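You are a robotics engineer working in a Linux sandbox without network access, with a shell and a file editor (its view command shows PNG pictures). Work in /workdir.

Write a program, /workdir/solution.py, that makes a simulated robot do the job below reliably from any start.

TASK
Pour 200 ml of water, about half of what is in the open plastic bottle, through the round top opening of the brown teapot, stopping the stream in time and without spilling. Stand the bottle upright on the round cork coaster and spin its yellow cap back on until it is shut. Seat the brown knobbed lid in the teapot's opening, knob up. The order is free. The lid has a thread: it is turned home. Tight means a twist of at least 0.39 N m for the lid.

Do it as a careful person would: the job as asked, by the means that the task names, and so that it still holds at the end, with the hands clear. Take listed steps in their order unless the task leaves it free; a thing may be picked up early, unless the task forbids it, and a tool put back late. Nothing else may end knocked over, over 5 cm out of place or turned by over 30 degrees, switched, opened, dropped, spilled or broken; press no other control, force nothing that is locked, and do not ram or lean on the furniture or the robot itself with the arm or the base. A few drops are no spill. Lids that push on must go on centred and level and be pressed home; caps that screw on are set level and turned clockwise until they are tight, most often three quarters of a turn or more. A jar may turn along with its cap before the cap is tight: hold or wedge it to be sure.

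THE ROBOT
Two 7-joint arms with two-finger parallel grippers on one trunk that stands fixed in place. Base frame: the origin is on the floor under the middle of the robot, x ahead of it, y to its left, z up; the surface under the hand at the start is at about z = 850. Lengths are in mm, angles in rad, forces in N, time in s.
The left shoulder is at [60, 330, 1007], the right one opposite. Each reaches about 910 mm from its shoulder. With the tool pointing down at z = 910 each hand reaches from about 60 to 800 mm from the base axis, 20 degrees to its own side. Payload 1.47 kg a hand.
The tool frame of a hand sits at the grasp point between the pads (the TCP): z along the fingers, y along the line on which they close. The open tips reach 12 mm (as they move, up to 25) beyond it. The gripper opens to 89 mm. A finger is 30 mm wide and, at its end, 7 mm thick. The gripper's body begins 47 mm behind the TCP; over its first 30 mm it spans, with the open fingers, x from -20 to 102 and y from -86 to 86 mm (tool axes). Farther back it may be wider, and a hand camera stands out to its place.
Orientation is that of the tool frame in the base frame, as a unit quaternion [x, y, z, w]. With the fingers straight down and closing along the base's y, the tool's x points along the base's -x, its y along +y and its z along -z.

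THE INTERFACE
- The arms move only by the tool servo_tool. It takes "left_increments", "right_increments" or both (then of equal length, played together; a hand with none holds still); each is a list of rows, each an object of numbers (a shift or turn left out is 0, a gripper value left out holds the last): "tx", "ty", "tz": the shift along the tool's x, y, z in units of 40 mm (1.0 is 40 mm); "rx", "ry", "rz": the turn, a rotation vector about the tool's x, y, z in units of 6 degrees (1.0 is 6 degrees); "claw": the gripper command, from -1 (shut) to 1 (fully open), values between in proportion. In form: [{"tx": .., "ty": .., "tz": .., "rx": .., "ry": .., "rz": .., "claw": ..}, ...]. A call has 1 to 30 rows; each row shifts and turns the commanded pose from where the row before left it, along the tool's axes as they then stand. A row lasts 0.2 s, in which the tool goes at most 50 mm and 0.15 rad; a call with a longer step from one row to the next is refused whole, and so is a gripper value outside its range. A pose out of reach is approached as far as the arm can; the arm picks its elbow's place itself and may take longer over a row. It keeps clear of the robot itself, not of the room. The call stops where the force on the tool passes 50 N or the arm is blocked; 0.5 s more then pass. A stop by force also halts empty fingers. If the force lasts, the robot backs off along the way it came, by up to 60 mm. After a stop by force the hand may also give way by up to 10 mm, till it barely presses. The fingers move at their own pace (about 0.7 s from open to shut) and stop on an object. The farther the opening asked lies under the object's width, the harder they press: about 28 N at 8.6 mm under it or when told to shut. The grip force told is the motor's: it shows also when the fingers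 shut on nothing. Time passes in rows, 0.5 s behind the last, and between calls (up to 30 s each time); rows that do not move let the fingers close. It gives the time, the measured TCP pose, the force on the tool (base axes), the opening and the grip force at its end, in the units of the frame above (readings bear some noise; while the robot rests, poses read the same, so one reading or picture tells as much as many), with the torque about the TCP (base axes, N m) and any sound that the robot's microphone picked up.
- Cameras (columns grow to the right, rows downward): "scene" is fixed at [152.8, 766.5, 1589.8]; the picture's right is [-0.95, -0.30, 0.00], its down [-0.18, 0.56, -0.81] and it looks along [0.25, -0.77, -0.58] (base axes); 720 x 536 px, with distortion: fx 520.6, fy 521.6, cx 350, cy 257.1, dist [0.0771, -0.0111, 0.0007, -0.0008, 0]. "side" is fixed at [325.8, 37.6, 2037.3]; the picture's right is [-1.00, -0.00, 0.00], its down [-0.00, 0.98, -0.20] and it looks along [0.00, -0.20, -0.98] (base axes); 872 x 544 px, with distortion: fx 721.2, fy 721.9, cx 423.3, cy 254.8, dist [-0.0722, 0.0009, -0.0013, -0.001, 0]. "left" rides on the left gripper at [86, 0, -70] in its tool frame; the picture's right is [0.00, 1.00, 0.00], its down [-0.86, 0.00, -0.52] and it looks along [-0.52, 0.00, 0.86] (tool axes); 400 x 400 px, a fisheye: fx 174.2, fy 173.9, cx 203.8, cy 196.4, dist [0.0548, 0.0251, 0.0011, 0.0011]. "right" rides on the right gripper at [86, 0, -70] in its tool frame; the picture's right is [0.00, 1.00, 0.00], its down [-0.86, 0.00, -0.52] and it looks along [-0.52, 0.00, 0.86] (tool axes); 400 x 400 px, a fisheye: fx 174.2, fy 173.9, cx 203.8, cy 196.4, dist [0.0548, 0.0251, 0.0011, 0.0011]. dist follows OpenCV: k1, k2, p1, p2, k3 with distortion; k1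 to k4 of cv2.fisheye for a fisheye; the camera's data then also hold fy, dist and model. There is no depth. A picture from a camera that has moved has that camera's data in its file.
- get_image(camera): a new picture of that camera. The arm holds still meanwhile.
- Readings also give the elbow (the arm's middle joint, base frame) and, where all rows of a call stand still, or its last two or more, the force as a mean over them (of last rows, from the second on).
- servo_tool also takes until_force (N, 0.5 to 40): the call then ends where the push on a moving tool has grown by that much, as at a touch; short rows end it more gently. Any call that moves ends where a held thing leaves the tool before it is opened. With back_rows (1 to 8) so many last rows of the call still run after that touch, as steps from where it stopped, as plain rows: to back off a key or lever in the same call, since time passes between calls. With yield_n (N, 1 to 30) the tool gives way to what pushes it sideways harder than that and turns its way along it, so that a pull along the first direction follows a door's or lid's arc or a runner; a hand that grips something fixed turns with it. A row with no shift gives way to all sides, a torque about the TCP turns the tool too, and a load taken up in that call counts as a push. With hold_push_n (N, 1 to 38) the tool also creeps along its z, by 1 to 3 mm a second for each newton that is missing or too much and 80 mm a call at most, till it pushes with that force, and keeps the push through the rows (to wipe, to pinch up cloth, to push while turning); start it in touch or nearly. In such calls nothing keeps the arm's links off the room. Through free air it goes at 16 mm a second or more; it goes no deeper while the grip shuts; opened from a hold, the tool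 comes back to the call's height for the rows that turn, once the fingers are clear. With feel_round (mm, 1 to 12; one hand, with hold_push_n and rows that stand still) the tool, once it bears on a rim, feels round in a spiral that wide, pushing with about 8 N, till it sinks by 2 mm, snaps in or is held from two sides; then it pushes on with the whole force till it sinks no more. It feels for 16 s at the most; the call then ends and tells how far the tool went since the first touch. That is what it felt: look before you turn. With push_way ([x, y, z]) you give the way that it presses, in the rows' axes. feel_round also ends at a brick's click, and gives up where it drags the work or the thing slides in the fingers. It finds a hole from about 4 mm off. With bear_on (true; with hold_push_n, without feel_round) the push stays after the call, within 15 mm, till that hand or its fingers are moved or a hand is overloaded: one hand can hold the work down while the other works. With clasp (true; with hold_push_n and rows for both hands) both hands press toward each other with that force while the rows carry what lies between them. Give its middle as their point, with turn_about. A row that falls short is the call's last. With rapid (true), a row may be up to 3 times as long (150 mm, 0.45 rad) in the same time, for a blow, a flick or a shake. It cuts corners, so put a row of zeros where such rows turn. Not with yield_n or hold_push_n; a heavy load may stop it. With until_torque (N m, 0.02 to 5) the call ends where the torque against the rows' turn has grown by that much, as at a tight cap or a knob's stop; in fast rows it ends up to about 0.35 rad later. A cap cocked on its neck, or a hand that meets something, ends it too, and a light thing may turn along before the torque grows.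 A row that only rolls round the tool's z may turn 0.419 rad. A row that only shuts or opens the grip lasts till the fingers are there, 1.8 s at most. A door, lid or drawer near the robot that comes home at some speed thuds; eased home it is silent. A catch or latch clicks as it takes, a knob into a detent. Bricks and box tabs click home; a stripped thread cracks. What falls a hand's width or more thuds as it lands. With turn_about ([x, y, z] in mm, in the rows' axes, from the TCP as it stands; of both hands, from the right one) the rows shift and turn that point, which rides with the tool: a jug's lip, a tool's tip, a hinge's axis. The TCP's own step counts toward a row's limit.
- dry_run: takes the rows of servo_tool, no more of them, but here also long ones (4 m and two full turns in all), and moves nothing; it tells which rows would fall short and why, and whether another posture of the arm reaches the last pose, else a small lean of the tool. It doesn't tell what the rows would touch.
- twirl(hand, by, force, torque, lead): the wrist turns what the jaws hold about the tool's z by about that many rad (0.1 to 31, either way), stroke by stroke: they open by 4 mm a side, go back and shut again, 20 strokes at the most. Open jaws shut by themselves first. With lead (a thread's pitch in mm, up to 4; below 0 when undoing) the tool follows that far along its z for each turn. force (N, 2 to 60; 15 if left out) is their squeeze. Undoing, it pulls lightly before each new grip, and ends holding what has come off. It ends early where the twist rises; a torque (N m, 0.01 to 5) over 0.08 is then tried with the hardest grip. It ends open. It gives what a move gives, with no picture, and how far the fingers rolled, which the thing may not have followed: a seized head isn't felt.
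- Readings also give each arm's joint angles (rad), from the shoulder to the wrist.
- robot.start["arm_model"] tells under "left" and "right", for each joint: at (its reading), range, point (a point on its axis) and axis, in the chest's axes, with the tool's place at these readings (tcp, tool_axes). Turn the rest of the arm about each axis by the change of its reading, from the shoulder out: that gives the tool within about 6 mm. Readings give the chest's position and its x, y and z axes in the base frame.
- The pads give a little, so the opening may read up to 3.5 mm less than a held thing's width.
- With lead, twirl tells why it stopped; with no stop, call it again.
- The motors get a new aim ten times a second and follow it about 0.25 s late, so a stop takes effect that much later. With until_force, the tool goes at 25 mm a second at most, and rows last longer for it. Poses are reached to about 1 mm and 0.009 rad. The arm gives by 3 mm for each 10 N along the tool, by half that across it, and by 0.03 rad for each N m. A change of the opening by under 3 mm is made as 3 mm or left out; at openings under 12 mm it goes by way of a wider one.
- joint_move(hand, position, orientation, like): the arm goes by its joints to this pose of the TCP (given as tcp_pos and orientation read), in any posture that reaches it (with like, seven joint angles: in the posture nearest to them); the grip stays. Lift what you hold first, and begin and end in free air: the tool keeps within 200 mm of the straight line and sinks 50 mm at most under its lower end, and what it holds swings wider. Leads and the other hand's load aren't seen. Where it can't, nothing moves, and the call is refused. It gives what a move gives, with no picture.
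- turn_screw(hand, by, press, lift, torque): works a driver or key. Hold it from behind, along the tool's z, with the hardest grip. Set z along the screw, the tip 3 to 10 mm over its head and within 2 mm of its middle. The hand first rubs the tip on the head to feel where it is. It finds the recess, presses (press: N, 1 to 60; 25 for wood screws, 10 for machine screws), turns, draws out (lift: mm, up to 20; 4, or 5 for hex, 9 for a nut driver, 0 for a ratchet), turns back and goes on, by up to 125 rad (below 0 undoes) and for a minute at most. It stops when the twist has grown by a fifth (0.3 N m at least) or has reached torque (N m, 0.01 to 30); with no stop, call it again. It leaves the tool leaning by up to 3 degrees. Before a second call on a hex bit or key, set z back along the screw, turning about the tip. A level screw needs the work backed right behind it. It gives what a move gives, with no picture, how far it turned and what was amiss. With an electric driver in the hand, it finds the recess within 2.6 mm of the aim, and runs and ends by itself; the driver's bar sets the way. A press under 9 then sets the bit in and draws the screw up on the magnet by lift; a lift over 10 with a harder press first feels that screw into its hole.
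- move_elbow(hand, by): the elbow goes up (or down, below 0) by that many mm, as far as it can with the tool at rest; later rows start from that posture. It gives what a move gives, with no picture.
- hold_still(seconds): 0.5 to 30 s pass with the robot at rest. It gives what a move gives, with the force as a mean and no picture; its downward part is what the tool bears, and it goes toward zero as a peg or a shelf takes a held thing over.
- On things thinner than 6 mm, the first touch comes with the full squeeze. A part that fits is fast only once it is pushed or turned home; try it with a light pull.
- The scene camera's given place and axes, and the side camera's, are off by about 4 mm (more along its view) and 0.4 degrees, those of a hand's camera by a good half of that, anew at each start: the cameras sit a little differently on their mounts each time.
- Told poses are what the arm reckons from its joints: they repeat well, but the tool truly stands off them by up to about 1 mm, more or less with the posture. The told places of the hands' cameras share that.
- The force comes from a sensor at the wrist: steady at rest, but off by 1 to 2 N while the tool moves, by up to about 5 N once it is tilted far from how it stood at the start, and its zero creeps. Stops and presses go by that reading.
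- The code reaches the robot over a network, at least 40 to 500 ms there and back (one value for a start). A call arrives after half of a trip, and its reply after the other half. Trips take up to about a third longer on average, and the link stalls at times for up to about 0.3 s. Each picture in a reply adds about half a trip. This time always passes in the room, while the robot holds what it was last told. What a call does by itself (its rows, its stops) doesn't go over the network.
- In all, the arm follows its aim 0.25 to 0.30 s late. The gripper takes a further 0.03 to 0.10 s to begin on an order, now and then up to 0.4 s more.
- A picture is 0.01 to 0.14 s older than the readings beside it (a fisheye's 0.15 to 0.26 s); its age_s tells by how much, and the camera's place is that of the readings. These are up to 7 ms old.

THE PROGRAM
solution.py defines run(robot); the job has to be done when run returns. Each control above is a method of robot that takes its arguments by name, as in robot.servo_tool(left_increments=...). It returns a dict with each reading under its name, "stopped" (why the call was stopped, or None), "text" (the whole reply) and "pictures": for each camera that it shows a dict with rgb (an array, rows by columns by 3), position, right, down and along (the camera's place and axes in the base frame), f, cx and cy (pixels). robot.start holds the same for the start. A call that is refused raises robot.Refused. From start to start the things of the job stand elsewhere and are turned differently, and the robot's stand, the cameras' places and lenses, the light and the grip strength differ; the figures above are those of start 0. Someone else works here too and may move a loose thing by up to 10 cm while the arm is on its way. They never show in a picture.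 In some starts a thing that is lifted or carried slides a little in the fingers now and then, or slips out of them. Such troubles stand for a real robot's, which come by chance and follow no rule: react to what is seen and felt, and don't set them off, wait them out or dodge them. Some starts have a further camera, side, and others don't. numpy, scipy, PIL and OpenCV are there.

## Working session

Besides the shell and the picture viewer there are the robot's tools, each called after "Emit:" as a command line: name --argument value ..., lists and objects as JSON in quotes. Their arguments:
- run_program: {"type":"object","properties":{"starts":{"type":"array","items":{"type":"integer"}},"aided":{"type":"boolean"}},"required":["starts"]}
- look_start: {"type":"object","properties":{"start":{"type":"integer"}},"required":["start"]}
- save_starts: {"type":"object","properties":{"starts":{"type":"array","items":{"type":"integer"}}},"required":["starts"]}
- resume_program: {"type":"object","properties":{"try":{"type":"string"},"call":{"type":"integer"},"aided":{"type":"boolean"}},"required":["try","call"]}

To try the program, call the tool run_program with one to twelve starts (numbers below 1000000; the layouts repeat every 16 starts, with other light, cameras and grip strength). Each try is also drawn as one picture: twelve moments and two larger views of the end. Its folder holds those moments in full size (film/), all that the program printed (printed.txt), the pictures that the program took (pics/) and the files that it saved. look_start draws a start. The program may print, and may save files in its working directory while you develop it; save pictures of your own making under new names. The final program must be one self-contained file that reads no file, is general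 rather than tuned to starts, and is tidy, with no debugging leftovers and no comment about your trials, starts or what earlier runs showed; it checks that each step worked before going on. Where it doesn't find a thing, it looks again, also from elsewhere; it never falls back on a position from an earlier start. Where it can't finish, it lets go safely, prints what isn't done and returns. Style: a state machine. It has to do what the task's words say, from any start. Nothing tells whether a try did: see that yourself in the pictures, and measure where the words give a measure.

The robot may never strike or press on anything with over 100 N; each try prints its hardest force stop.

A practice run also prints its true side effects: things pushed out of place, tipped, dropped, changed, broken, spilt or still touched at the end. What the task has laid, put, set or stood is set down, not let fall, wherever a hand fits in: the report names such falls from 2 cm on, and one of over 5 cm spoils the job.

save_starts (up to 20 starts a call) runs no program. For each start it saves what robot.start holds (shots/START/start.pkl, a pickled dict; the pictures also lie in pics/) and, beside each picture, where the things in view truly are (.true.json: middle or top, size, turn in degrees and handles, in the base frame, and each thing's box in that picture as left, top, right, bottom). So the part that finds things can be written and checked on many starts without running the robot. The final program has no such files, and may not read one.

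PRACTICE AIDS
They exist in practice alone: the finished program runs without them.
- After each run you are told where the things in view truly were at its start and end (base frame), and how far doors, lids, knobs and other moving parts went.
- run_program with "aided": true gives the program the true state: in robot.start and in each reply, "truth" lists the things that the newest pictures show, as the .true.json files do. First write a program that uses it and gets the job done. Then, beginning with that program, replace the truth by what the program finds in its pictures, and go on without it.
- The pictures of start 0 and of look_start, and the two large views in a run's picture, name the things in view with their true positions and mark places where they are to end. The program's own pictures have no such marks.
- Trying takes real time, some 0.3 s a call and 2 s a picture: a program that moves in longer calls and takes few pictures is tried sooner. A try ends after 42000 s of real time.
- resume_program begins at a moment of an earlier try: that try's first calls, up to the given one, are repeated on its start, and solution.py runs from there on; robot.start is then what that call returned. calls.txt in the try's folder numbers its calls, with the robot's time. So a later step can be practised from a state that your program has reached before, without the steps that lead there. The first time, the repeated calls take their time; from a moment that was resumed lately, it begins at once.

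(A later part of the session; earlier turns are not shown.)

```bash
cd /workdir && cat src/c_gauge.py src/d_job.py
```

```text
# ------------------------------------------------------------------------------------ dose

NEWTONS_PER_ML = 0.00981
# What a bottle of this shape has let out, in ml, once it has rested at a tilt, in degrees.
TILTS = np.array([60, 66, 70, 74, 76, 78, 80, 84, 88, 92, 96, 102.0])
DRAINED = np.array([0, 25, 52, 92, 120, 156, 196, 286, 376, 460, 525, 580.0])
DRAIN_TIME = 3.6                # s, the lag with which the water follows the tilt


class Gauge:
    """Reckons what has been poured from the bottle's tilt and from the load on the wrist.

    The fill is unknown, so every fill is played through, and each counts by how well it
    explains the weighings. The sensor's zero creeps, hangs on the tilt and shifts with each move.
    """

    def __init__(self, clock, tilt):
        self.lacking, self.gain = variants(np.arange(20, 450, 2.0), [0.94, 0.97, 1, 1.03, 1.06])
        self.doubt = ((self.gain - 1) / 0.02) ** 2
        self.belief = np.full(len(self.gain), 1 / len(self.gain))
        self.out = np.zeros(len(self.gain))
        self.clock, self.tilt, self.moves = clock, tilt, 0
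        self.weighings, self.zeros = [], []

    def due(self, tilt):
        return self.gain * (np.interp(tilt, TILTS, DRAINED) - self.lacking)

    def run_to(self, clock):
        share = 1 - np.exp(-max(clock - self.clock, 0) / DRAIN_TIME)
        self.out = self.out + share * np.maximum(self.due(self.tilt) - self.out, 0)
        self.clock = max(clock, self.clock)

    def note_tilt(self, clock, tilt):
        self.run_to(clock)
        self.tilt, self.moves = tilt, self.moves + 1

    def note_load(self, load, clock):
        self.run_to(clock)
        self.weighings.append([clock, self.tilt, self.moves])
        self.zeros.append(load / NEWTONS_PER_ML + self.out)
        time, tilt, move = (np.array(self.weighings) - self.weighings[0]).T
        spread = (np.eye(len(time)) + 1.6 ** 2 * np.minimum.outer(time, time) + np.outer(tilt, tilt)
                  + 11 ** 2 * np.equal.outer(move, move) + 1e6)
        zeros = np.array(self.zeros) - self.zeros[0]
        misfit = np.sum(zeros * np.linalg.solve(spread, zeros), axis=0) + self.doubt
        self.belief = np.exp((misfit.min() - misfit) / 2)
        self.belief /= self.belief.sum()

    def poured(self, seconds_on=0.0):
        """What is out now, or will be after so many more seconds at this tilt."""
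        flowing = np.maximum(self.due(self.tilt) - self.out, 0)
        return float(self.belief @ (self.out + (1 - np.exp(-seconds_on / DRAIN_TIME)) * flowing))

    def tilt_for(self, amount):
        return float(np.interp(self.belief @ (self.lacking + amount / self.gain), DRAINED, TILTS))


# ------------------------------------------------------------------------------------- job

DOSE = 200.0                    # ml
TWIST = 0.5                     # N m, safely over the 0.39 that counts as tight
THREAD_PITCH = 3.0

GRIP_HEIGHT, GRIP_DEPTH = 105.0, 5.0    # the bottle's foot under, and its axis beyond, the grasp point
STAND_OFF = 75.0                # the open fingers are clear of the bottle this far back
CARRY = RIM + GRIP_HEIGHT + 35  # the held bottle clears the teapot
LOOK_TILT, DRY_TILT, LAST_TILT = 55.0, 64.0, 98.0       # degrees
LID_GRIP, CAP_GRIP = 50.0, 27.5         # height of the grasp point over the thing's underside
LID_SINK, CAP_SINK = 10.0, 8.0          # how far each reaches down past its rim when home
SQUEEZE = {"bottle": 52.5, "lid": 0, "cap": 0}          # openings asked for; a harder grip cracks the bottle
WIDTHS = {"bottle": (53.5, 66), "lid": (14, 25), "cap": (26, 36)}
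YAWS = np.radians(np.arange(-180, 180, 15.0))
ATTEMPTS = 4

BOTTLE_BALLS = np.array([[30, 34], [65, 34], [100, 34], [135, 32], [170, 22], [200, 18.0]])  # height, radius
PINCHED_BALLS = {"lid": [[0, 0, 22, 43.0]], "cap": [[0, 0, 20, 17.0]]}


def teapot_balls(xy, spout):
    balls = [[*xy, TABLE + 55, 72]]
    balls += [[*(xy + 28 * way[:2]), RIM - 19, 22] for way in heading(np.arange(6) * np.pi / 3)]
    for out, height, radius in ((-90, 65, 38), (85, 60, 24), (105, 85, 18), (120, 105, 16)):
        balls.append([*(xy + out * heading(spout)[:2]), TABLE + height, radius])
    return np.array(balls)


class Job:
    """The state machine. Each state does one step, checks it and names the next state."""

    def __init__(self, robot):
        self.rig = Rig(robot)
        self.eye = Eye(self.rig)
        self.at = {}
        self.spout = 0.0
        self.held = {hand: None for hand in OTHER}
        self.taken_from = {}
        self.first_seen_in_hand = {}
        self.slide = {hand: np.zeros(3) for hand in OTHER}
        self.poured = 0.0
        self.done = dict.fromkeys(("pour", "stand", "lid", "cap"), False)
        self.setbacks = dict.fromkeys(self.done, 0)
        self.goal = "pour"

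    # --- planning

    def bottle_foot(self):
        on_coaster = "coaster" in self.at and distance(self.at["bottle"], self.at["coaster"]) < COASTER_RADIUS
        return TABLE + COASTER_HEIGHT * on_coaster

    def room(self, hand, floor=CLUTTER - 15, ignoring=None, bottle_in_hand=False):
        """The surroundings of one arm as they stand now."""
        things = [[0, 0, 0, 1.0]]
        load = PINCHED_BALLS.get(self.held[hand])
        if "teapot" in self.at and ignoring != "teapot":
            things.extend(teapot_balls(self.at["teapot"], self.spout))
        if bottle_in_hand or self.held[hand] == "bottle":
            centres = [[GRIP_DEPTH, 0, height - GRIP_HEIGHT] for height in BOTTLE_BALLS[:, 0]] @ SIDEWAYS
            load = np.column_stack([centres + self.slide[hand], BOTTLE_BALLS[:, 1]])
        elif "bottle" in self.at and ignoring != "bottle":
            things.extend([*self.at["bottle"], TABLE + height + 3, radius] for height, radius in BOTTLE_BALLS)
        return Room(np.array(things), self.rig.balls(OTHER[hand]), floor, load)

    def swing_to(self, hand, stance, route, room, liking=0.0, sequel=None):
        """Of a route's variants choose the easiest, and bring the empty hand to its first pose."""
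        self.rise(hand)
        arm, joints = self.rig.arms[hand], self.rig.joints(hand)
        route = np.stack(np.broadcast_arrays(*route))
        starts, which = arm.postures(joints, route[0], stance, room)
        if len(starts):
            ends, cost = arm.follow(starts, route[:, which], stance, room)
            cost += arm.swing_strain(joints, starts, self.room(hand))
            cost += np.broadcast_to(liking, route.shape[1])[which]
            best = np.argsort(cost)
            best = best[np.isfinite(cost[best])]
            if sequel and len(best):
                best = best[np.sort(np.concatenate([np.flatnonzero(which[best] == k)[:3] for k in set(which)]))][:48]
                total = cost[best] + np.minimum(sequel(ends[best], route[-1, which[best]]), 50)
                best = best[np.argsort(total)]
            for k in best[:8]:
                if self.rig.swing(hand, route[0, which[k]], stance, starts[k]):
                    return route[:, which[k]]
        raise Setback("the %s arm has no clear way there" % hand)

    def choose(self, hand, route, room, liking=0.0, sequel=None):
        """Of a route's variants, the easiest one to follow from where the hand is, and its number."""
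        route = np.stack(np.broadcast_arrays(*route))
        joints = np.tile(self.rig.joints(hand), (route.shape[1], 1))
        ends, cost = self.rig.arms[hand].follow(joints, [self.rig.aim[hand], *route], self.rig.stance[hand], room)
        cost += liking + 0.04 * np.abs(route[0, :, 3] - self.rig.aim[hand][3])
        best = np.argsort(cost)[:24]
        best = best[np.isfinite(cost[best])]
        if not len(best):
            raise Setback("the %s arm has no clear way there" % hand)
        if sequel:
            best = best[np.argsort(cost[best] + np.minimum(sequel(ends[best], route[-1, best]), 50))]
        return route[:, best[0]], best[0]

    def pour_pose(self, way, degrees):
        """The hand's pose that keeps the tilted bottle's lip just over the teapot's opening.

        The way is the hand's yaw, the side that it rolls to, and a lift that clears the spout.
        """
        yaw, side, lift = way
        tilt, toward = np.radians(degrees), (side * heading(yaw - np.pi / 2).T[:2]).T
        ahead, _, rise = SIDEWAYS @ self.slide["right"] + [GRIP_DEPTH, 0, BOTTLE_HEIGHT - GRIP_HEIGHT]
        lip_out = rise * np.sin(tilt) + LIP_RADIUS * np.cos(tilt)
        lip_up = rise * np.cos(tilt) - LIP_RADIUS * np.sin(tilt)
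        clear = np.interp(degrees, [55, 64, 72, 85, 100], [100, 68, 48, 30, 24])
        clear = clear + lift * np.interp(degrees, [64, 85, 92], [1, 0.5, 0])
        return pose(self.at["teapot"] - (lip_out + 12) * toward, RIM + clear - lip_up, yaw, side * tilt, -ahead)

    def pour_route(self, way):
        """Carry the bottle near the teapot, lean it to look past it, pour, and stand it up again."""
        leaning = self.pour_pose(way, LOOK_TILT)
        xy, yaw, roll = leaning[..., :2], leaning[..., 3], leaning[..., 4]
        tilts = [self.pour_pose(way, degrees) for degrees in (DRY_TILT, 72, 85, LAST_TILT - 3)]
        return [pose(xy, CARRY, yaw, 0, -80), pose(xy, CARRY, yaw, roll, -80), pose(xy, CARRY - 30, yaw, roll),
                *tilts, tilts[0], pose(xy, CARRY, yaw, roll), pose(xy, CARRY, yaw)]

    @staticmethod
    def stand_route(xy, foot, yaw):
        """Carry the bottle to a place, lower it and draw back."""
        return [pose(xy, CARRY, yaw, 0, -GRIP_DEPTH), pose(xy, foot + GRIP_HEIGHT, yaw, 0, -GRIP_DEPTH),
                pose(xy, foot + GRIP_HEIGHT, yaw, 0, -STAND_OFF), pose(xy, CARRY, yaw, 0, -STAND_OFF)]

    def cost_of_standing(self, joints, poses):
        k, turn = variants(np.arange(len(joints)), np.radians(np.arange(-150, 151, 30)))
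        route = self.stand_route(self.at.get("coaster", self.at["bottle"]), TABLE, poses[k, 3] + turn)
        room = self.room("right", bottle_in_hand=True)
        _, cost = self.rig.arms["right"].follow(joints[k], [poses[k], *route[:2]], SIDEWAYS, room)
        return (cost + 0.04 * np.abs(turn)).reshape(len(joints), -1).min(1)

    def cost_of_pouring(self, joints, poses):
        k, turn, side, lift = variants(np.arange(len(joints)), np.radians(np.arange(-140, 141, 20)), [-1, 1], [0, 36])
        route = self.pour_route((poses[k, 3] + turn, side, lift))
        room = self.room("right", floor=TABLE + 42, bottle_in_hand=True)
        ends, cost = self.rig.arms["right"].follow(joints[k], [poses[k], *route], SIDEWAYS, room)
        cost = (cost + 0.04 * np.abs(turn) + lift / 40).reshape(len(joints), -1)
        best = np.arange(len(joints)) * cost.shape[1] + cost.argmin(1)
        return cost.min(1) + np.minimum(self.cost_of_standing(ends[best], route[-1][best]), 20)

    def cost_of_crowding(self, joints, poses):
        """How near the steadying arm comes to the space that the left arm needs for the cap."""
        top = np.array([*self.at["bottle"], TABLE + 470])
        shoulder = self.rig.arms["left"].point[1] + [0, 0, 200]
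        needed = np.array([[*(top + share * (shoulder - top)), 120] for share in (0, 0.3, 0.6, 1)])
        centres, radii = self.rig.arms["right"].balls(joints)
        return 2 * np.maximum(0, 1 - least_gap(centres[:, :13], radii[:13], needed) / 100) ** 2

    # --- small acts

    def rise(self, hand):
        """Up and clear of the things, drawing in toward the shoulder where the reach demands it."""
        aim, arm = self.rig.aim[hand], self.rig.arms[hand]
        if aim[2] > HIGH - 65:
            return
        height, share = variants([HIGH, HIGH - 60], [0, 0.1, 0.2, 0.3, -0.2])
        xy = aim[:2] + share[:, None] * (arm.point[1, :2] - aim[:2])
        try:
            route, _ = self.choose(hand, [pose(xy, height, *aim[3:])], self.room(hand, floor=TABLE - 30),
                                   (HIGH - height) / 100 + 2 * np.abs(share))
        except Setback:
            route = [pose(aim[:2], HIGH - 60, *aim[3:])]
        self.rig.move(hand, *route)

    def park(self, hand):
        """Out to the hand's own side, its camera looking in over the work."""
        side = 1 if hand == "left" else -1
        x, y, yaw = variants([260, 330, 400], [520, 570], side * np.radians([60, 90, 120]))
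        spots = np.column_stack([x, side * y])
        self.rise(hand)
        if self.held[hand]:
            k, turn = variants(np.arange(len(spots)), YAWS)
            route, _ = self.choose(hand, [pose(spots[k], TABLE + 440, self.rig.aim[hand][3] + turn)], self.room(hand))
            self.rig.move(hand, *route)
        elif side * self.rig.aim[hand][1] < 510 or self.rig.stance[hand] is SIDEWAYS or self.eye.facing_away(hand):
            self.swing_to(hand, DOWN, [pose(spots, TABLE + 440, yaw)], self.room(hand), (570 - y) / 300)

    def see(self, hand, name, foot=TABLE):
        """Take a new picture of a thing and note where it is; how far that is from before."""
        spot = self.eye.locate(hand, name, self.at[name], foot)
        if spot is None:
            raise Setback("the %s is not to be seen where it was" % name)
        moved, self.at[name] = distance(spot, self.at[name]), spot
        return moved

    def centre_on(self, hand, name, looks, foot=TABLE):
        """Find a thing's middle from two opposite sides, so that the camera's own error cancels.

        The looks are poses planned for the place where the thing was thought to be.
        """
        planned = self.at[name]
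        spots = []
        for look in looks:
            self.rig.move(hand, look)
            self.see(hand, name, foot)
            if distance(self.at[name], planned) > 25:
                raise Moved(name)
            spots.append(self.at[name])
        if distance(*spots) > 14:
            raise Moved(name)
        self.at[name] = np.mean(spots, axis=0)

    def grip(self, hand, name):
        self.rig.jaws(hand, SQUEEZE[name])
        self.held[hand] = name
        self.taken_from[hand] = self.rig.aim[hand]
        self.first_seen_in_hand.pop(hand, None)
        self.check_grip(hand)

    def check_grip(self, hand):
        """Make sure that the thing is still held; note how far it has slid, and by how much more."""
        name = self.held[hand]
        narrowest, widest = WIDTHS[name]
        if not narrowest < self.rig.gap(hand) < widest:
            raise Setback("the %s is not in the fingers as it should be" % name)
        seen = self.eye.in_hand(hand, name, self.first_seen_in_hand.get(hand))
        if seen is None:
            return 0.0
        slide = seen - self.first_seen_in_hand.setdefault(hand, seen)
        more = float(np.linalg.norm(slide - self.slide[hand]))
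        if more > 1.5:
            self.slide[hand] = slide
        return more

    def let_go(self, hand):
        aim = self.rig.aim[hand]
        sideways = self.rig.stance[hand] is SIDEWAYS
        self.rig.jaws(hand, 89 if sideways else 55)
        self.held[hand], self.slide[hand] = None, np.zeros(3)
        if sideways:
            self.rig.move(hand, pose(aim[:2], aim[2], aim[3], 0, GRIP_DEPTH - STAND_OFF), step=15)
        else:
            self.rig.move(hand, pose(aim[:2], aim[2] + 30, aim[3]), step=10)

    def grasp_bottle(self, sequel=None):
        """Close the right hand round the standing bottle, from the side."""
        rig, foot = self.rig, self.bottle_foot()
        height = foot + GRIP_HEIGHT
        rig.jaws("right", 89)
        xy = self.at["bottle"]
        route = [pose(xy, HIGH - 20, YAWS, 0, -STAND_OFF - 35), pose(xy, height + 100, YAWS, 0, -STAND_OFF - 20),
                 pose(xy, height, YAWS, 0, -STAND_OFF), pose(xy, height, YAWS, 0, -GRIP_DEPTH),
                 pose(xy, CARRY, YAWS, 0, -GRIP_DEPTH)]
        route = self.swing_to("right", SIDEWAYS, route, self.room("right", ignoring="bottle"), sequel=sequel)
        yaw = route[0, 3]
        for waypoint in route[1:3]:
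            self.see("right", "bottle", foot)
            if distance(self.at["bottle"], xy) > 20:
                raise Moved("bottle")
            rig.move("right", waypoint + [*(self.at["bottle"] - xy), 0, 0, 0], step=20)
        for back in (45, GRIP_DEPTH, GRIP_DEPTH):
            if self.see("right", "bottle", foot) > 9:
                rig.move("right", route[2] + [*(rig.aim["right"][:2] - route[2, :2]) @ np.outer(*[heading(yaw + np.pi / 2)[:2]] * 2), 0, 0, 0], step=15)
                raise Moved("bottle")
            rig.move("right", pose(self.at["bottle"], height, yaw, 0, -back), step=15)
        self.grip("right", "bottle")

    def pinch(self, hand, name, grip_height):
        """Pick a small round thing off the table, from above."""
        rig, xy = self.rig, self.at[name]
        rig.jaws(hand, 60)
        yaw, half_turn, look = variants(YAWS[::2], [-np.pi, np.pi], [TABLE + 120, TABLE + 250])
        last = yaw + half_turn
        route = [pose(xy, HIGH, yaw), pose(xy, look, yaw), pose(xy, look, last),
                 pose(xy, TABLE + grip_height, last), pose(xy, HIGH, last)]
        route = self.swing_to(hand, DOWN, route, self.room(hand, floor=TABLE - 30), (look - TABLE) / 150)
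        if self.see(hand, name) > 20:
            raise Moved(name)
        self.at[name] = xy
        self.centre_on(hand, name, route[1:3])
        xy, yaw = self.at[name], route[-1, 3]
        rig.move(hand, pose(xy, TABLE + grip_height + 30, yaw))
        if self.see(hand, name) > 9:
            raise Moved(name)
        self.at[name] = xy
        rig.settle(hand, pose(xy, TABLE + grip_height, yaw))
        self.grip(hand, name)
        rig.move(hand, pose(xy, TABLE + grip_height + 15, yaw), step=8)
        self.check_grip(hand)

    def hold_over(self, hand, target, foot, home, look_height, aside):
        """Carry the held thing over its target, find the target's middle and line up on it."""
        rig, xy = self.rig, self.at[target]
        self.rise(hand)
        turn, half_turn, above = variants(np.radians(np.arange(-300, 301, 20)), [-np.pi, np.pi], [40, 0])
        yaw = rig.aim[hand][3] + turn
        last = yaw + half_turn
        looks = [pose(xy, look_height + above, yaw, 0, -aside), pose(xy, look_height, yaw, 0, -aside),
                 pose(xy, look_height, last, 0, -aside)]
        route, _ = self.choose(hand, [*looks, pose(xy, home + 25, last), pose(xy, home, last)],
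                               self.room(hand, ignoring=target), (40 - above) / 100)
        rig.move(hand, route[0])
        self.check_grip(hand)
        self.centre_on(hand, target, route[1:3], foot)
        self.check_grip(hand)
        yaw = route[-1, 3]
        offset = orientation(route[-1], DOWN) @ self.slide[hand]
        rig.move(hand, pose(self.at[target] - offset[:2], home + 30 - offset[2], yaw))
        return self.at[target] - offset[:2], home - offset[2], yaw

    def bottle_tilt(self):
        """The held bottle's tilt, in degrees."""
        return float(np.degrees(np.arccos((self.rig.turn("right") @ SIDEWAYS[2])[2])))

    def tip(self, way, gauge, *tilts):
        stopped = self.rig.glide("right", [self.pour_pose(way, degrees) for degrees in tilts])
        gauge.note_tilt(self.rig.now["clock"] - 0.15 - 0.2 * len(tilts), self.bottle_tilt())
        if stopped:
            raise Setback(stopped)

    def weigh_at_rest(self, way, gauge):
        """Several weighings with a nudge between them, which evens out the sensor's shifts."""
        for nudge in (1, 0) * 4:
            self.tip(way, gauge, DRY_TILT - nudge)
            gauge.note_load(*self.rig.weigh("right", 0.5))

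    def stream(self, way, gauge, amount):
        """Tilt step by step, weighing in between, till the amount is out; then cut the stream."""
        tilt = max(DRY_TILT + 8, gauge.tilt_for(gauge.poured()) if gauge.poured() > 20 else 0)
        self.tip(way, gauge, *np.linspace(DRY_TILT, tilt, 8)[1:])
        began = stepped = gauge.clock
        try:
            while gauge.poured(1.3) < amount:
                if gauge.clock - began > 150:
                    raise Setback("the water does not come")
                step = min(gauge.tilt_for(amount + 9) - gauge.tilt, 3, LAST_TILT - tilt)
                if step > 0.3 and gauge.clock - stepped > 5:
                    self.check_grip("right")
                    if self.eye.has_left("right", "teapot", self.at["teapot"]):
                        raise Moved("teapot")
                    tilt = gauge.tilt + step
                    self.tip(way, gauge, tilt)
                    stepped = gauge.clock
                gauge.note_load(*self.rig.weigh("right", 0.5))
        finally:
            self.tip(way, gauge, *np.linspace(tilt, DRY_TILT, 7)[1:])

    def dose(self, way):
        """Pour what is still missing, and weigh the bottle before and after."""
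        gauge, before = Gauge(self.rig.now["clock"], DRY_TILT), self.poured
        try:
            self.weigh_at_rest(way, gauge)
            for _ in range(3):
                if before + gauge.poured() < DOSE - 7:
                    self.stream(way, gauge, DOSE - before)
                    self.weigh_at_rest(way, gauge)
        finally:
            self.poured = before + gauge.poured()

    # --- states

    def survey(self):
        for name, xy in self.eye.survey(self.at).items():
            self.at[name] = xy
        for hand in OTHER:
            if len(self.at) < 5:
                self.park(hand)
                self.eye.picture(hand), self.eye.picture(OTHER[hand])
                self.at.update(self.eye.survey(self.at))
        self.spout = self.eye.spout
        return self.next_step()

    def next_step(self):
        for self.goal, state in (("pour", "take_bottle"), ("stand", "take_bottle"), ("lid", "take_lid"), ("cap", "take_cap")):
            if not self.done[self.goal] and self.setbacks[self.goal] < ATTEMPTS:
                return state
        return "finish"

    def take_bottle(self):
        self.park("left")
        self.grasp_bottle(self.cost_of_pouring if self.goal == "pour" else self.cost_of_standing)
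        aim = self.rig.aim["right"]
        self.rig.move("right", pose(aim[:2], aim[2] + 12, aim[3]), step=5)
        self.check_grip("right")
        self.rig.move("right", pose(aim[:2], CARRY, aim[3]), step=20)
        self.check_grip("right")
        return "pour" if self.goal == "pour" else "stand_bottle"

    def pour(self):
        rig = self.rig
        turn, side, lift = variants(np.radians(np.arange(-170, 171, 10)), [-1, 1], [0, 36])
        ways = np.array([rig.aim["right"][3] + turn, side, lift])
        route, k = self.choose("right", self.pour_route(ways), self.room("right", floor=TABLE + 42), lift / 40,
                               self.cost_of_standing)
        way = ways[:, k]
        rig.move("right", *route[:2], step=22)
        self.check_grip("right")
        if self.see("right", "teapot") > 20:
            rig.move("right", route[0], step=22)
            raise Moved("teapot")
        try:
            rig.move("right", *self.pour_route(way)[2:4], step=15)
            self.check_grip("right")
            if self.see("right", "teapot") > 15:
                raise Moved("teapot")
            self.dose(way)
        finally:
            aim = rig.aim["right"]
            rig.move("right", pose(aim[:2], CARRY, *route[1, 3:]), pose(aim[:2], CARRY, aim[3]), step=22)
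        self.done["pour"] = True
        self.goal = "stand"
        return "stand_bottle"

    def stand_bottle(self):
        rig, foot = self.rig, TABLE + COASTER_HEIGHT
        self.check_grip("right")
        self.see("left", "coaster")
        xy = self.at["coaster"]
        yaws = rig.aim["right"][3] + np.radians(np.arange(-170, 171, 10))
        route, _ = self.choose("right", self.stand_route(xy, foot, yaws), self.room("right"))
        rig.move("right", route[0], step=25)
        self.check_grip("right")
        if self.see("left", "coaster") > 15:
            raise Moved("coaster")
        ahead, _, rise = SIDEWAYS @ self.slide["right"]
        home = foot + GRIP_HEIGHT - rise
        rig.move("right", pose(xy, home + 25, route[0, 3], 0, -GRIP_DEPTH - ahead), step=20)
        self.check_grip("right")
        rig.touch_down("right", home - 12, 4)
        self.let_go("right")
        self.at["bottle"] = xy
        self.see("right", "bottle", foot)
        self.see("right", "coaster")
        self.done["stand"] = True
        return self.next_step()

    def take_lid(self):
        self.pinch("right", "lid", LID_GRIP)
        return "seat_lid"

    def seat_lid(self):
        rig = self.rig
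        xy, home, yaw = self.hold_over("right", "teapot", TABLE, RIM - LID_SINK + LID_GRIP, RIM + 90, 55)
        rig.settle("right", pose(xy, home + LID_SINK + 5, yaw))
        self.check_grip("right")
        rig.touch_down("right", home - 6, 4)
        self.let_go("right")
        self.eye.picture("right")
        self.done["lid"] = True
        return self.next_step()

    def take_cap(self):
        self.park("right")
        self.pinch("left", "cap", CAP_GRIP)
        self.park("left")
        return "steady_bottle"

    def steady_bottle(self):
        self.grasp_bottle(self.cost_of_crowding)
        return "screw_cap"

    def screw_cap(self):
        rig, foot = self.rig, self.bottle_foot()
        mouth = foot + BOTTLE_HEIGHT
        xy, home, yaw = self.hold_over("left", "bottle", foot, mouth - CAP_SINK + CAP_GRIP, mouth + 80, 15)
        rig.settle("left", pose(xy, home + CAP_SINK + 4, yaw))
        self.check_grip("left")
        rig.touch_down("left", home - 2, 4)
        self.eye.picture("right")
        rig.call("twirl", hand="left", by=20, force=20, torque=TWIST, lead=THREAD_PITCH)
        rig.aim["left"] = rig.nearest_pose("left", rig.aim["left"][None])
        self.let_go("left")
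        self.eye.picture("left"), self.eye.picture("right")
        self.park("left")
        self.let_go("right")
        self.eye.picture("right")
        self.rise("right")
        self.eye.picture("left"), self.eye.picture("right")
        self.done["cap"] = True
        return self.next_step()

    def run(self):
        state, moves = "survey", 0
        while state != "finish":
            try:
                state = getattr(self, state)()
            except Moved as news:
                print("%s: %s" % (state, news))
                moves += 1
                if moves > 6:
                    raise
            except Setback as news:
                print("%s: %s" % (state, news))
                for camera in ("left", "right", "scene"):
                    self.eye.picture(camera)
                return


def run(robot):
    Job(robot).run()
```

```bash
cd /workdir && for f in eye_truth logwrap x2 x4 x5 fake t7 cam0 mont show inhand flowdata fitflow; do echo "#### $f"; cat dev/$f.py; done
```

```text
#### eye_truth
TRUE={'bottle':'water bottle','teapot':'teapot','lid':'teapot lid','cap':'lid','coaster':'coaster'}
class Eye:
    def __init__(s,rig): s.rig=rig; s.spout=0.
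    def xy(s,n):
        if TRUE[n] not in s.rig.robot.truth: return None
        t=s.rig.robot.truth[TRUE[n]]; c=np.array(t['centre'][:2])
        if n=='teapot': c=c+3.5*heading(np.radians(t['yaw']))[:2]; s.spout=np.radians(t['yaw']+180)
        return c
    def survey(s,at): return {n:s.xy(n) for n in TRUE if s.xy(n) is not None}
    def locate(s,hand,name,near,foot):
        s.rig.robot.tag='loc_'+name; s.rig.call('get_image',camera=hand); return s.xy(name)
    def in_hand(s,hand,name,first):
        s.rig.robot.tag='hand_'+name; rep=s.rig.call('get_image',camera=hand)
        t=[t for t in rep.get('truth') or [] if t['name']==TRUE[name]]
        return (np.array(t[0]['centre'])-s.rig.place(hand))@s.rig.turn(hand) if t else None
    def picture(s,cam): s.rig.robot.tag='pic'; s.rig.call('get_image',camera=cam)
    def facing_away(s,hand): return (1 if hand=='left' else -1)*s.rig.turn(hand)[1,0]<.7
    def has_left(s,hand,name,xy): return distance(s.xy(name),xy)>12
#### logwrap

# ---- development wrapper
import pickle as _pickle, sys as _sys, time as _time, traceback as _tb
class Logged:
    def __init__(s,robot):
        s.r=robot; s.start=robot.start; s.Refused=robot.Refused; s.truth={}; s.log=[]; s.tag=''; s.n=0; s.t0=_time.time(); s.last=dict(robot.start)
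        s.note(robot.start); s.log.append(dict(n=0,name='start',args={},tag='start',who='start',reply=robot.start))
    def note(s,rep):
        for t in rep.get('truth') or []: s.truth[t['name']]=t
    def __getattr__(s,name):
        f=getattr(s.r,name)
        def call(**kw):
            who=[fr.name for fr in _tb.extract_stack() if fr.filename.endswith('solution.py') and fr.name not in ('run','call','<module>','glide')]
            try: rep=f(**kw)
            except s.Refused as e:
                s.n+=1; print('  REFUSED',name,who,e); raise
            s.n+=1; s.note(rep); s.last.update(rep)
            s.log.append(dict(n=s.n,name=name,args=kw,tag=s.tag,who='/'.join(who),reply=rep,now={k:v for k,v in s.last.items() if k not in('pictures','text','truth','arm_model')},truth=dict(s.truth))); s.tag=''
            if rep.get('stopped') and 'as much as was asked' not in rep['stopped'] and 'torque asked for' not in rep['stopped'] and 'left the tool' not in rep['stopped']: print('  STOP',s.n,'/'.join(who),rep['stopped'][:150])
            if 'heard' in rep: print('  HEARD',s.n,'/'.join(who),rep['heard'])
            return rep
        return call
def run(robot):
    r=Logged(robot)
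    try: MAIN(r)
    finally: _pickle.dump(r.log,open('log.pkl','wb'))
def MAIN(r): Job(r).run()
#### x2
# calibration: pour on the table, so that the report gives the exact amount
RIM+=75; CARRY+=40
def MAIN(r):
    j=Job(r); j.survey(); rig=j.rig
    rng=np.random.default_rng(int(abs(r.start['left_tcp_pos'][0]*10+r.start['right_tcp_pos'][1]*1000)))
    real=j.at['teapot']; j.at['teapot']=np.array([520.,-40]); j.spout=0.
    j.park('left'); fake=j.at['teapot']; j.at['teapot']=real
    j.cost_of_pouring0=j.cost_of_pouring
    def seq(q,p):
        j.at['teapot']=fake; c=j.cost_of_pouring0(q,p); j.at['teapot']=real; return c
    og=j.grip
    def jig(n,tag):
        o=[]; aim=rig.aim['right']
        for i in range(n):
            rig.glide('right',[aim+[0,0,(i+1)%2*1.5,0,0]]); r.tag=tag; o.append(rig.weigh('right',.6)[0])
        return np.mean(o)
    W={}
    def grip(h,n): W['empty']=jig(10,'empty'); og(h,n)
    j.grip=grip
    globals()['RIM']-=75
    def seq(q,p):
        j.at['teapot']=fake; globals()['RIM']+=75; c=j.cost_of_pouring0(q,p); j.at['teapot']=real; globals()['RIM']-=75; return c
    j.grasp_bottle(seq); aim=rig.aim['right']
    rig.move('right',pose(aim[:2],aim[2]+12,aim[3]),step=5); W['full']=jig(10,'full')
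    rig.move('right',pose(aim[:2],CARRY,aim[3]),step=20)
    j.at['teapot']=fake; globals()['RIM']+=75
    turn, side = variants(np.radians(np.arange(-170, 171, 10)), [-1, 1])
    route = j.choose("right", j.pour_route(rig.aim["right"][3] + turn, side), j.room("right", floor=TABLE + 42))
    yaw, side = route[1, 3], np.sign(route[1, 4])
    rig.move('right',*route[:4],step=22)
    W['a']=jig(10,'before')
    step=rng.choice([1.5,2,3,4]); last=rng.uniform(85,92); tilts=list(np.arange(last,71,-step)[::-1]); hold=rng.choice([4,6,9])
    for tilt in [68]+tilts:
        rig.glide('right',[j.pour_pose(yaw,side*np.radians(tilt))]); t=rig.now['clock']
        while rig.now['clock']<t+(hold if tilt!=tilts[-1] else 12) and (tilt>68 or rig.now['clock']<t+1): r.tag='flow'; rig.weigh('right',.5)
    r.tag='back'; rig.glide('right',[j.pour_pose(yaw,side*np.radians(t)) for t in (last-5,last-11,72,67,64)])
    W['b']=jig(10,'after')
    print('side',side,'step',step,'hold',hold,'last %.1f'%last,'bottle %.0f g'%((W['full']-W['empty'])/.00981),'poured %.0f'%((W['a']-W['b'])/.00981),'gap',rig.gap('right'))
#### x4
_cg=Job.check_grip
def cg(s,h):
    m=_cg(s,h)
    if m>2.5: print('  slide',s.rig.robot.n,s.held[h],s.slide[h].round(1),s.rig.gap(h))
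    return m
Job.check_grip=cg
def MAIN(r):
    j=Job(r); j.run(); print('poured %.0f'%j.poured,[k for k,v in j.done.items() if not v],[(e['reply'].get('fingers rolled'),e['reply']['left_tcp_pos'][2]) for e in r.log if e['name']=='twirl'])
#### x5
def MAIN(r):
    j=Job(r); j.survey(); rig=j.rig
    for hand,name,op in (('right','lid',30),('left','cap',42)):
        j.park(OTHER[hand]); o=name+': '; n=0
        while n<26:
            j.eye.picture(hand); xy=j.at[name]=j.eye.xy(name); rig.jaws(hand,op)
            if rig.aim[hand][2]>1100:
                route=j.swing_to(hand,DOWN,[pose(xy,HIGH,YAWS),pose(xy,TABLE+40,YAWS)],j.room(hand,floor=TABLE-30)); yaw=route[0,3]
            rig.move(hand,pose(xy,TABLE+75,yaw)); j.eye.picture(hand); xy=j.eye.xy(name)
            rig.settle(hand,pose(xy,TABLE+(55 if name=='lid' else 33),yaw)); z=rig.touch_down(hand,TABLE+10,2.5); o+=' touch %.1f'%z
            z+=1.8; rig.move(hand,pose(xy,z,yaw)); rig.jaws(hand,0); o+=' z%.1f g%.1f'%(rig.place(hand)[2],rig.gap(hand)); last=j.eye.in_hand(hand,name,None); o+=str(last.round(1))
            others=[j.at[k] for k in j.at if k!=name]; way=max(heading(YAWS)[:,:2],key=lambda w:min(distance(xy+w*d,p) for p in others+[np.array([130,xy[1]]),np.array([xy[0],-450])] for d in (60,120)))
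            try:
                rig.move(hand,pose(xy,z+20,yaw))
                while n<26:
                    n+=1; rig.move(hand,pose(xy+way*120*(n%2),z+20,yaw),step=25); now=j.eye.in_hand(hand,name,None)
                    if now is not None and np.linalg.norm(now-last)>1.8: o+=' | %d %s g%.1f'%(n,now.round(1),rig.gap(hand)); last=now
                rig.touch_down(hand,z-8,3); j.let_go(hand)
            except Setback as e:
                o+=' | %d DROP'%n; rig.jaws(hand,55); rig.move(hand,pose(rig.aim[hand][:2],TABLE+120,yaw)); j.eye.picture(hand); o+=str(r.truth[TRUE[name]]['centre'][2])
        j.at[name]=j.eye.xy(name); print(o)
#### fake
# offline stand-in for the robot: kinematics only, to try the planning on many layouts
import pickle, sys, time, numpy as np
exec(open('/workdir/dev/cam0.py').read())
def make(ns):
    Rot=ns['Rotation']
    class Fake:
        class Refused(Exception): pass
        def __init__(s,start,T):
            s.start=dict(start); s.arms={h:ns['Arm'](start,h) for h in ('left','right')}; s.q={h:s.arms[h].at.copy() for h in s.arms}
            s.truth=T; s.gap={'left':89,'right':89}; s.clock=0; s.tag=''; s.job=None; s.trace=[]
        def rep(s):
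            o=dict(stopped=None,clock=s.clock,text='')
            for h,a in s.arms.items():
                p,R,_,_=a.forward(s.q[h]); o[h+'_tcp_pos']=p[0].tolist(); o[h+'_orientation']=Rot.from_matrix(R[0]).as_quat().tolist()
                o[h+'_joint angles']=s.q[h].tolist(); o[h+'_finger_gap']=s.gap[h]; o[h+'_mean force']=[0,0,0]; o[h+'_force']=[0,0,0]; o[h+'_moment']=[0,0,0]
            return o
        def servo_tool(s,**kw):
            for h,a in s.arms.items():
                if h+'_increments' not in kw: continue
                p,R,_,_=a.forward(s.q[h]); p=p[0]; R=R[0]
                for r in kw[h+'_increments']:
                    t=40*np.array([r.get(k,0) for k in ('tx','ty','tz')]); w=np.radians(6)*np.array([r.get(k,0) for k in ('rx','ry','rz')])
                    assert np.linalg.norm(t)<=50 and np.linalg.norm(w)<=.15,(t,w)
                    p=p+R@t; R=R@Rot.from_rotvec(w).as_matrix(); s.clock+=.2
                    s.q[h]=a.solve(s.q[h][None],p[None],R[None],4)[0][0]
                    if 'claw' in r:
                        s.gap[h]=(r['claw']+1)*44.5
                        if s.gap[h]<54: s.gap[h]=57 if abs(R[2,2])<.5 else (20 if h=='right' else 31)
            s.clock+=.5
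            return s.rep()
        def joint_move(s,hand,position,orientation,like):
            s.trace.append((hand,np.round(like,1))); s.q[hand]=np.array(like); s.clock+=3; return s.rep()
        def __getattr__(s,n): return lambda **kw: s.rep()
    return Fake
#### t7
exec(open('dev/fake.py').read())
SRC=''.join(open(f).read() for f in ['src/a_arm.py','dev/eye_truth.py','src/c_rig.py','src/c_gauge.py','src/d_job.py'])
SRC=SRC.replace("        return sum(np.where(margin < 0","        WHY.append([(m<0).sum() for m,_ in margins_and_comforts])\n        return sum(np.where(margin < 0")
ns={'WHY':[]}; exec(SRC,ns)
oc=ns['Job'].choose
def ch(s,*a,**k):
    ns['WHY'].clear()
    try: return oc(s,*a,**k)
    except ns['Setback']:
        print('   why',dict(zip('linkfloor handfloor wrist-things hand-things other stand own1 own2 limits ease'.split(),np.sum(ns['WHY'],0).tolist())),'aim',s.rig.aim[a[0]].round(1),s.rig.joints(a[0]).round(2)); raise
ns['Job'].choose=ch
Fake=make(ns); Job=ns['Job']; Job.dose=lambda s,w: print('   pour yaw %.0f side %d lift %d'%(np.degrees(w[0]),w[1],w[2]),end='')
og=Job.let_go
def lg(s,h):
    if s.held[h]=='bottle': s.rig.robot.truth['water bottle']['centre'][:2]=list(s.rig.place(h)[:2]+5*ns['heading'](s.rig.aim[h][3])[:2])
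    og(s,h)
Job.let_go=lg
for s in [int(a) for a in sys.argv[1:]] or range(16):
    f=Fake(pickle.load(open(f'shots/{s}/start.pkl','rb')),truth(s)); t=time.time(); j=Job(f)
    try: j.run(); print(all(j.done.values()),' start',s,'ok %.1fs'%(time.time()-t),'sim',round(f.clock))
    except ns['Setback'] as e:
        import traceback; print(' start',s,'FAIL',e,[x.name for x in traceback.extract_tb(e.__traceback__)][2:])
#### cam0
import numpy as np, cv2, pickle, json, glob
def project(p,X):
    c=(np.asarray(X,float)-p['position'])@np.array([p['right'],p['down'],p['along']]).T
    k=p['dist']
    if p['model']=='fisheye':
        r=np.hypot(c[...,0],c[...,1])+1e-9; t=np.arctan2(r,c[...,2]); t2=t*t
        s=t*(1+t2*(k[0]+t2*(k[1]+t2*(k[2]+t2*k[3]))))/r; x,y=c[...,0]*s,c[...,1]*s
    else:
        x,y=c[...,0]/c[...,2],c[...,1]/c[...,2]; r2=x*x+y*y; s=1+r2*(k[0]+r2*(k[1]+r2*k[4]))
        x,y=x*s+2*k[2]*x*y+k[3]*(r2+2*x*x),y*s+k[2]*(r2+2*y*y)+2*k[3]*x*y
    return np.stack([p['f']*x+p['cx'],p['fy']*y+p['cy']],-1)
def unproject(p,uv):
    uv=np.asarray(uv,float).reshape(-1,1,2); K=np.array([[p['f'],0,p['cx']],[0,p['fy'],p['cy']],[0,0,1]])
    n=(cv2.fisheye.undistortPoints(uv,K,np.array(p['dist'])) if p['model']=='fisheye' else cv2.undistortPoints(uv,K,np.array(p['dist']))).reshape(-1,2)
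    return np.c_[n,np.ones(len(n))]@np.array([p['right'],p['down'],p['along']])
def truth(s):
    th={}
    for f in [f for k in STARTS if k%16==s%16 for f in glob.glob(f'/workdir/shots/{k}/pics/*.true.json')]:
        for t in json.load(open(f))['things']: th[t['name']]=t
    return th
STARTS=list(range(16))+list(range(100,140))
#### mont
import sys, pickle, cv2, numpy as np
# usage: mont.py out.png scale ncols files...   (file[:x0,y0,x1,y1])
out,scale,nc=sys.argv[1],float(sys.argv[2]),int(sys.argv[3])
ims=[]
for f in sys.argv[4:]:
    crop=None
    if ':' in f: f,c=f.split(':'); crop=[int(v) for v in c.split(',')]
    im=pickle.load(open(f,'rb'))[0]['rgb'][:,:,::-1].copy() if f.endswith('.pkl') else cv2.imread(f)
    if crop: im=im[crop[1]:crop[3],crop[0]:crop[2]]
    im=(255*(im/255.)**0.75).astype(np.uint8)
    im=cv2.resize(im,None,fx=scale,fy=scale,interpolation=cv2.INTER_CUBIC if scale>=1 else cv2.INTER_AREA)
    cv2.putText(im,f.split('/')[-1][:-4],(3,14),0,0.5,(255,255,0),1)
    ims.append(im)
h=max(i.shape[0] for i in ims); w=max(i.shape[1] for i in ims)
ims=[cv2.copyMakeBorder(i,0,h-i.shape[0],0,w-i.shape[1],0) for i in ims]
while len(ims)%nc: ims.append(np.zeros_like(ims[0]))
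cv2.imwrite(out,np.vstack([np.hstack(ims[i:i+nc]) for i in range(0,len(ims),nc)]))
#### show
import pickle,sys,numpy as np
L=pickle.load(open('/workdir/runs/'+sys.argv[1]+'/log.pkl','rb')); h=sys.argv[2]; a,b=int(sys.argv[3]),int(sys.argv[4])
for e in L[a:b]:
    r=e['reply']
    if h+'_tcp_pos' in r: print(e['n'],e['name'][:6],e['who'].replace('MAIN/','')[-38:],r['clock'],r[h+'_tcp_pos'],'q',r[h+'_orientation'],'F',r[h+'_force'],'M',r[h+'_moment'],r[h+'_finger_gap'],r[h+'_gripper_force'],(r.get('stopped') or '')[:70],r.get('heard',''),*([r[h+'_joint angles']] if len(sys.argv)>5 else []))
    else: print(e['n'],e['name'],e['tag'],*[(n,t['centre']) for n,t in e.get('truth',{}).items() if e['tag'] and n=={'bottle':'water bottle','teapot':'teapot','lid':'teapot lid','cap':'lid','coaster':'coaster'}.get(e['tag'].split('_')[-1])])
#### inhand
import pickle,sys,numpy as np,glob
from scipy.spatial.transform import Rotation as Rot
N={'bottle':'water bottle','lid':'teapot lid','cap':'lid'}
what=sys.argv[1]; h='left' if what=='cap' else 'right'
for run in sys.argv[2:]:
    L=pickle.load(open(run+'/log.pkl','rb')); o=[]; 
    for e in L[1:]:
        n=e['now']; r=e['reply']
        if e['name']=='get_image':
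            for t in r.get('truth') or []:
                if t['name']==N[what]:
                    d=(np.array(t['centre'])-n[h+'_tcp_pos'])@Rot.from_quat(n[h+'_orientation']).as_matrix()
                    if np.linalg.norm(d)<40 and n[h+'_finger_gap']<59.5: 
                        if not o or np.abs(d-last).max()>(1.2 if what!='cap' else 0): o.append('%d t%.0f [%.0f %.0f %.1f] g%.1f'%(e['n'],n['clock'],*d,n[h+'_finger_gap'])); last=d
        elif what=='cap' and 'screw_cap' in e['who'] and (e['name']=='twirl' or 'touch' in e['who']): o.append('%s z%.1f %s'%(e['name'][:2],r['left_tcp_pos'][2],(r.get('fingers rolled',''),r.get('strokes',''))))
    print(run[-9:],' | '.join(o))
#### flowdata
import pickle, numpy as np
from scipy.spatial.transform import Rotation as Rot
def tilt_of(q):
    R=Rot.from_quat(q).as_matrix(); up=np.array([np.cos(np.radians(5)),0,-np.sin(np.radians(5))])
    return np.degrees(np.arccos((R@up)[2]))
def load(path):
    L=pickle.load(open(path+'/log.pkl','rb')); out=[]
    for e in L[1:]:
        r=e['reply']
        if 'clock' not in r: continue
        out.append(dict(name=e['name'],tag=e['tag'],who=e['who'],t=r['clock'],tilt=tilt_of(r['right_orientation']),w=-r['right_mean force'][2] if 'right_mean force' in r else np.nan,sec=e['args'].get('seconds'),rows=len(e['args'].get('right_increments',[]))))
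    return out
#### fitflow
exec(open('/workdir/dev/flowdata.py').read())
from scipy.optimize import least_squares
TG=[60,65,70,74,76,78,80,82,84,86,88,90,92,94,98]; VG=[500,487,468,442,423,396,360,318,272,225,178,133,91,54,5]
from scipy.interpolate import PchipInterpolator
VE=PchipInterpolator(TG,VG)
RUNS={'010_start2':209,'010_start3':248,'010_start4':165,'010_start7':241,'010_start9':288}
def prep(run):
    D=load('/workdir/runs/'+run); i0=[i for i,d in enumerate(D) if d['tag']=='flow'][0]-1
    kt=[D[i0-1]['t']]; ka=[64.]; S=[]; hold=0
    for i in range(i0,len(D)):
        d=D[i]
        if d['tag'] in('after',): break
        if d['name']=='servo_tool':
            n=d['rows']; kt+=[d['t']-.5-.2*n+.2,d['t']-.5+.3]; ka+=[ka[-1],d['tilt']]; hold+=1
            if d['tag']=='back': break
        else: S.append((d['t']-.25,d['w'],hold))
    T=np.arange(kt[0],max(kt[-1]+1,S[-1][0]+1),.1); return T,np.interp(T,kt,ka),np.array(S)
P={r:prep(r) for r in RUNS}
def sim(T,A,v0,k,n,sc,dl):
    ve=VE(np.clip(A+dl+sc,60,98)); v=v0; o=np.empty(len(T))
    for i in range(len(T)):
        v-=.1*k*(max(v-ve[i],0)/30)**n; o[i]=v0-v
    return o
def res(x,verbose=False,tot=True):
    k,n,sc=x[:3]; out=[]
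    for j,(r,(T,A,S)) in enumerate(P.items()):
        v0,dl=x[3+2*j:5+2*j]; o=sim(T,A,v0,k,n,sc,dl); e=S[:,1]/.00981+np.interp(S[:,0],T,o)
        t=S[:,0]-S[0,0]; C=0.8**2*np.eye(len(t))+1.6**2*np.minimum.outer(t,t)+9**2*(S[:,2][:,None]==S[:,2])+500**2
        z=np.linalg.solve(np.linalg.cholesky(C),e-e.mean()); out+=[z,[(o[-1]-RUNS[r])/(1 if tot else 1000),dl/.25]]
        if verbose: print(r,'v0 %.0f dl %.2f tot %.1f true %d chi %.2f'%(v0,dl,o[-1],RUNS[r],z.std()))
    return np.concatenate(out)
f=least_squares(res,[8,1.5,0]+[390,0]*len(P),x_scale=[1,.1,.2]+[5,.2]*len(P)); print(f.x[:3],f.cost*2/len(f.fun)); res(f.x,True)
g=least_squares(lambda y:res(np.r_[f.x[:3],y],tot=False),f.x[3:]); res(np.r_[f.x[:3],g.x],True,False)

for j,(r,(T,A,S)) in enumerate(P.items()):
    k,n,sc=f.x[:3]; v0,dl=f.x[3+2*j:5+2*j]; o=sim(T,A,v0,k,n,sc,dl); e=S[:,1]/.00981+np.interp(S[:,0],T,o); e-=e.mean()
    print(r,' | '.join(' '.join('%.0f'%v for v in e[S[:,2]==h]) for h in np.unique(S[:,2])))
```

```bash
cd /workdir && ls runs/012_start1 runs/012_start1/pics | head -80; ls shots/0 shots/0/pics; cat shots/0/pics/000_scene.true.json | head -c 3000; ls shots | tr '\n' ' '
```

```text
runs/012_start1:
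calls.txt
film
film.png
log.pkl
pics
printed.txt
solution.py

runs/012_start1/pics:
000_left.json
000_left.png
000_right.json
000_right.png
000_scene.json
000_scene.png
000_side.json
000_side.png
005_right.json
005_right.png
008_right.json
008_right.png
010_right.json
010_right.png
012_right.json
012_right.png
015_right.json
015_right.png
018_right.json
018_right.png
020_right.json
020_right.png
023_right.json
023_right.png
027_right.json
027_right.png
028_right.json
028_right.png
031_right.json
031_right.png
032_right.json
032_right.png
058_right.json
058_right.png
067_right.json
067_right.png
075_right.json
075_right.png
083_right.json
083_right.png
091_right.json
091_right.png
099_right.json
099_right.png
128_right.json
128_right.png
129_left.json
129_left.png
132_right.json
132_right.png
133_left.json
133_left.png
135_right.json
135_right.png
140_right.json
140_right.png
141_right.json
141_right.png
146_right.json
146_right.png
149_right.json
149_right.png
151_right.json
151_right.png
154_right.json
154_right.png
157_right.json
157_right.png
159_right.json
159_right.png
shots/0:
pics
start.pkl

shots/0/pics:
000_left.json
000_left.png
000_left.true.json
000_right.json
000_right.png
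000_right.true.json
000_scene.json
000_scene.png
000_scene.true.json
000_side.json
000_side.png
000_side.true.json
{"time_s": 0.0, "things": [{"name": "water bottle", "centre": [279.0, -22.0, 956.0], "size": [64.0, 64.0, 213.0], "yaw": -131.0, "tilt": 0, "foot_top_z": [850.0, 1063.0], "box": [389, 241, 425, 340]}, {"name": "teapot", "centre": [620.0, -264.0, 909.0], "size": [253.0, 140.0, 119.0], "yaw": 5.0, "tilt": 0, "foot_top_z": [850.0, 969.0], "handles": [[741.0, -253.0, 918.0]], "box": [245, 193, 342, 251]}, {"name": "coaster", "centre": [376.0, 262.0, 853.0], "size": [100.0, 100.0, 6.0], "yaw": -24.0, "tilt": 0, "foot_top_z": [850.0, 856.0], "box": [280, 405, 341, 458]}, {"name": "teapot lid", "centre": [418.0, -127.0, 870.0], "size": [86.0, 86.0, 40.0], "yaw": 160.0, "tilt": 0, "foot_top_z": [850.0, 890.0], "handles": [[418.0, -127.0, 886.0]], "box": [336, 272, 374, 298]}, {"name": "rubber stamp", "centre": [530.0, 50.0, 889.0], "size": [62.0, 32.0, 78.0], "yaw": -80.0, "tilt": 0, "foot_top_z": [850.0, 928.0], "handles": [[530.0, 50.0, 911.0]], "box": [267, 298, 288, 339]}, {"name": "ink pad", "centre": [580.0, 200.0, 858.0], "size": [110.0, 144.0, 16.0], "yaw": -90.0, "tilt": 0, "foot_top_z": [850.0, 866.0], "box": [168, 345, 268, 409]}, {"name": "lid", "centre": [330.0, -100.0, 856.0], "size": [32.0, 32.0, 13.0], "yaw": -90.0, "tilt": 0, "foot_top_z": [850.0, 863.0], "box": [382, 294, 391, 307]}, {"name": "stapled receipt bundle", "centre": [391.0, -480.0, 865.0], "size": [81.0, 128.0, 23.0], "yaw": -95.0, "tilt": 0, "foot_top_z": [854.0, 877.0], "box": [376, 202, 426, 222]}, {"name": "binder clip", "centre": [650.0, 20.0, 858.0], "size": [32.0, 53.0, 17.0], "yaw": -60.0, "tilt": 0, "foot_top_z": [850.0, 867.0], "box": [220, 296, 245, 311]}, {"name": "back blue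 clip", "centre": [500.0, -551.0, 905.0], "handles": [[495.0, -551.0, 897.0]], "moves": "turns", "axis": [0.04, 1.0, 0.0], "pivot": [492.0, -551.0, 918.0], "now": 160.0, "shut_open": [0.0, 160.0], "box": [358, 167, 379, 193]}, {"name": "clear plastic box", "centre": [388.0, -547.0, 891.0], "size": [268.0, 192.0, 82.0], "yaw": -92.0, "tilt": 0, "foot_top_z": [850.0, 932.0], "box": [364, 155, 445, 225]}, {"name": "front blue clip", "centre": [276.0, -543.0, 905.0], "handles": [[281.0, -543.0, 897.0]], "moves": "turns", "axis": [-0.04, -1.0, 0.0], "pivot": [283.0, -543.0, 918.0], "now": 160.0, "shut_open": [0.0, 160.0]}]}0 1 10 100 101 102 103 104 105 106 107 108 109 11 110 111 112 113 114 115 116 117 118 119 12 120 121 122 123 124 125 126 127 128 129 13 130 131 132 133 134 135 136 137 138 139 14 15 2 3 4 5 6 7 8 9 
```

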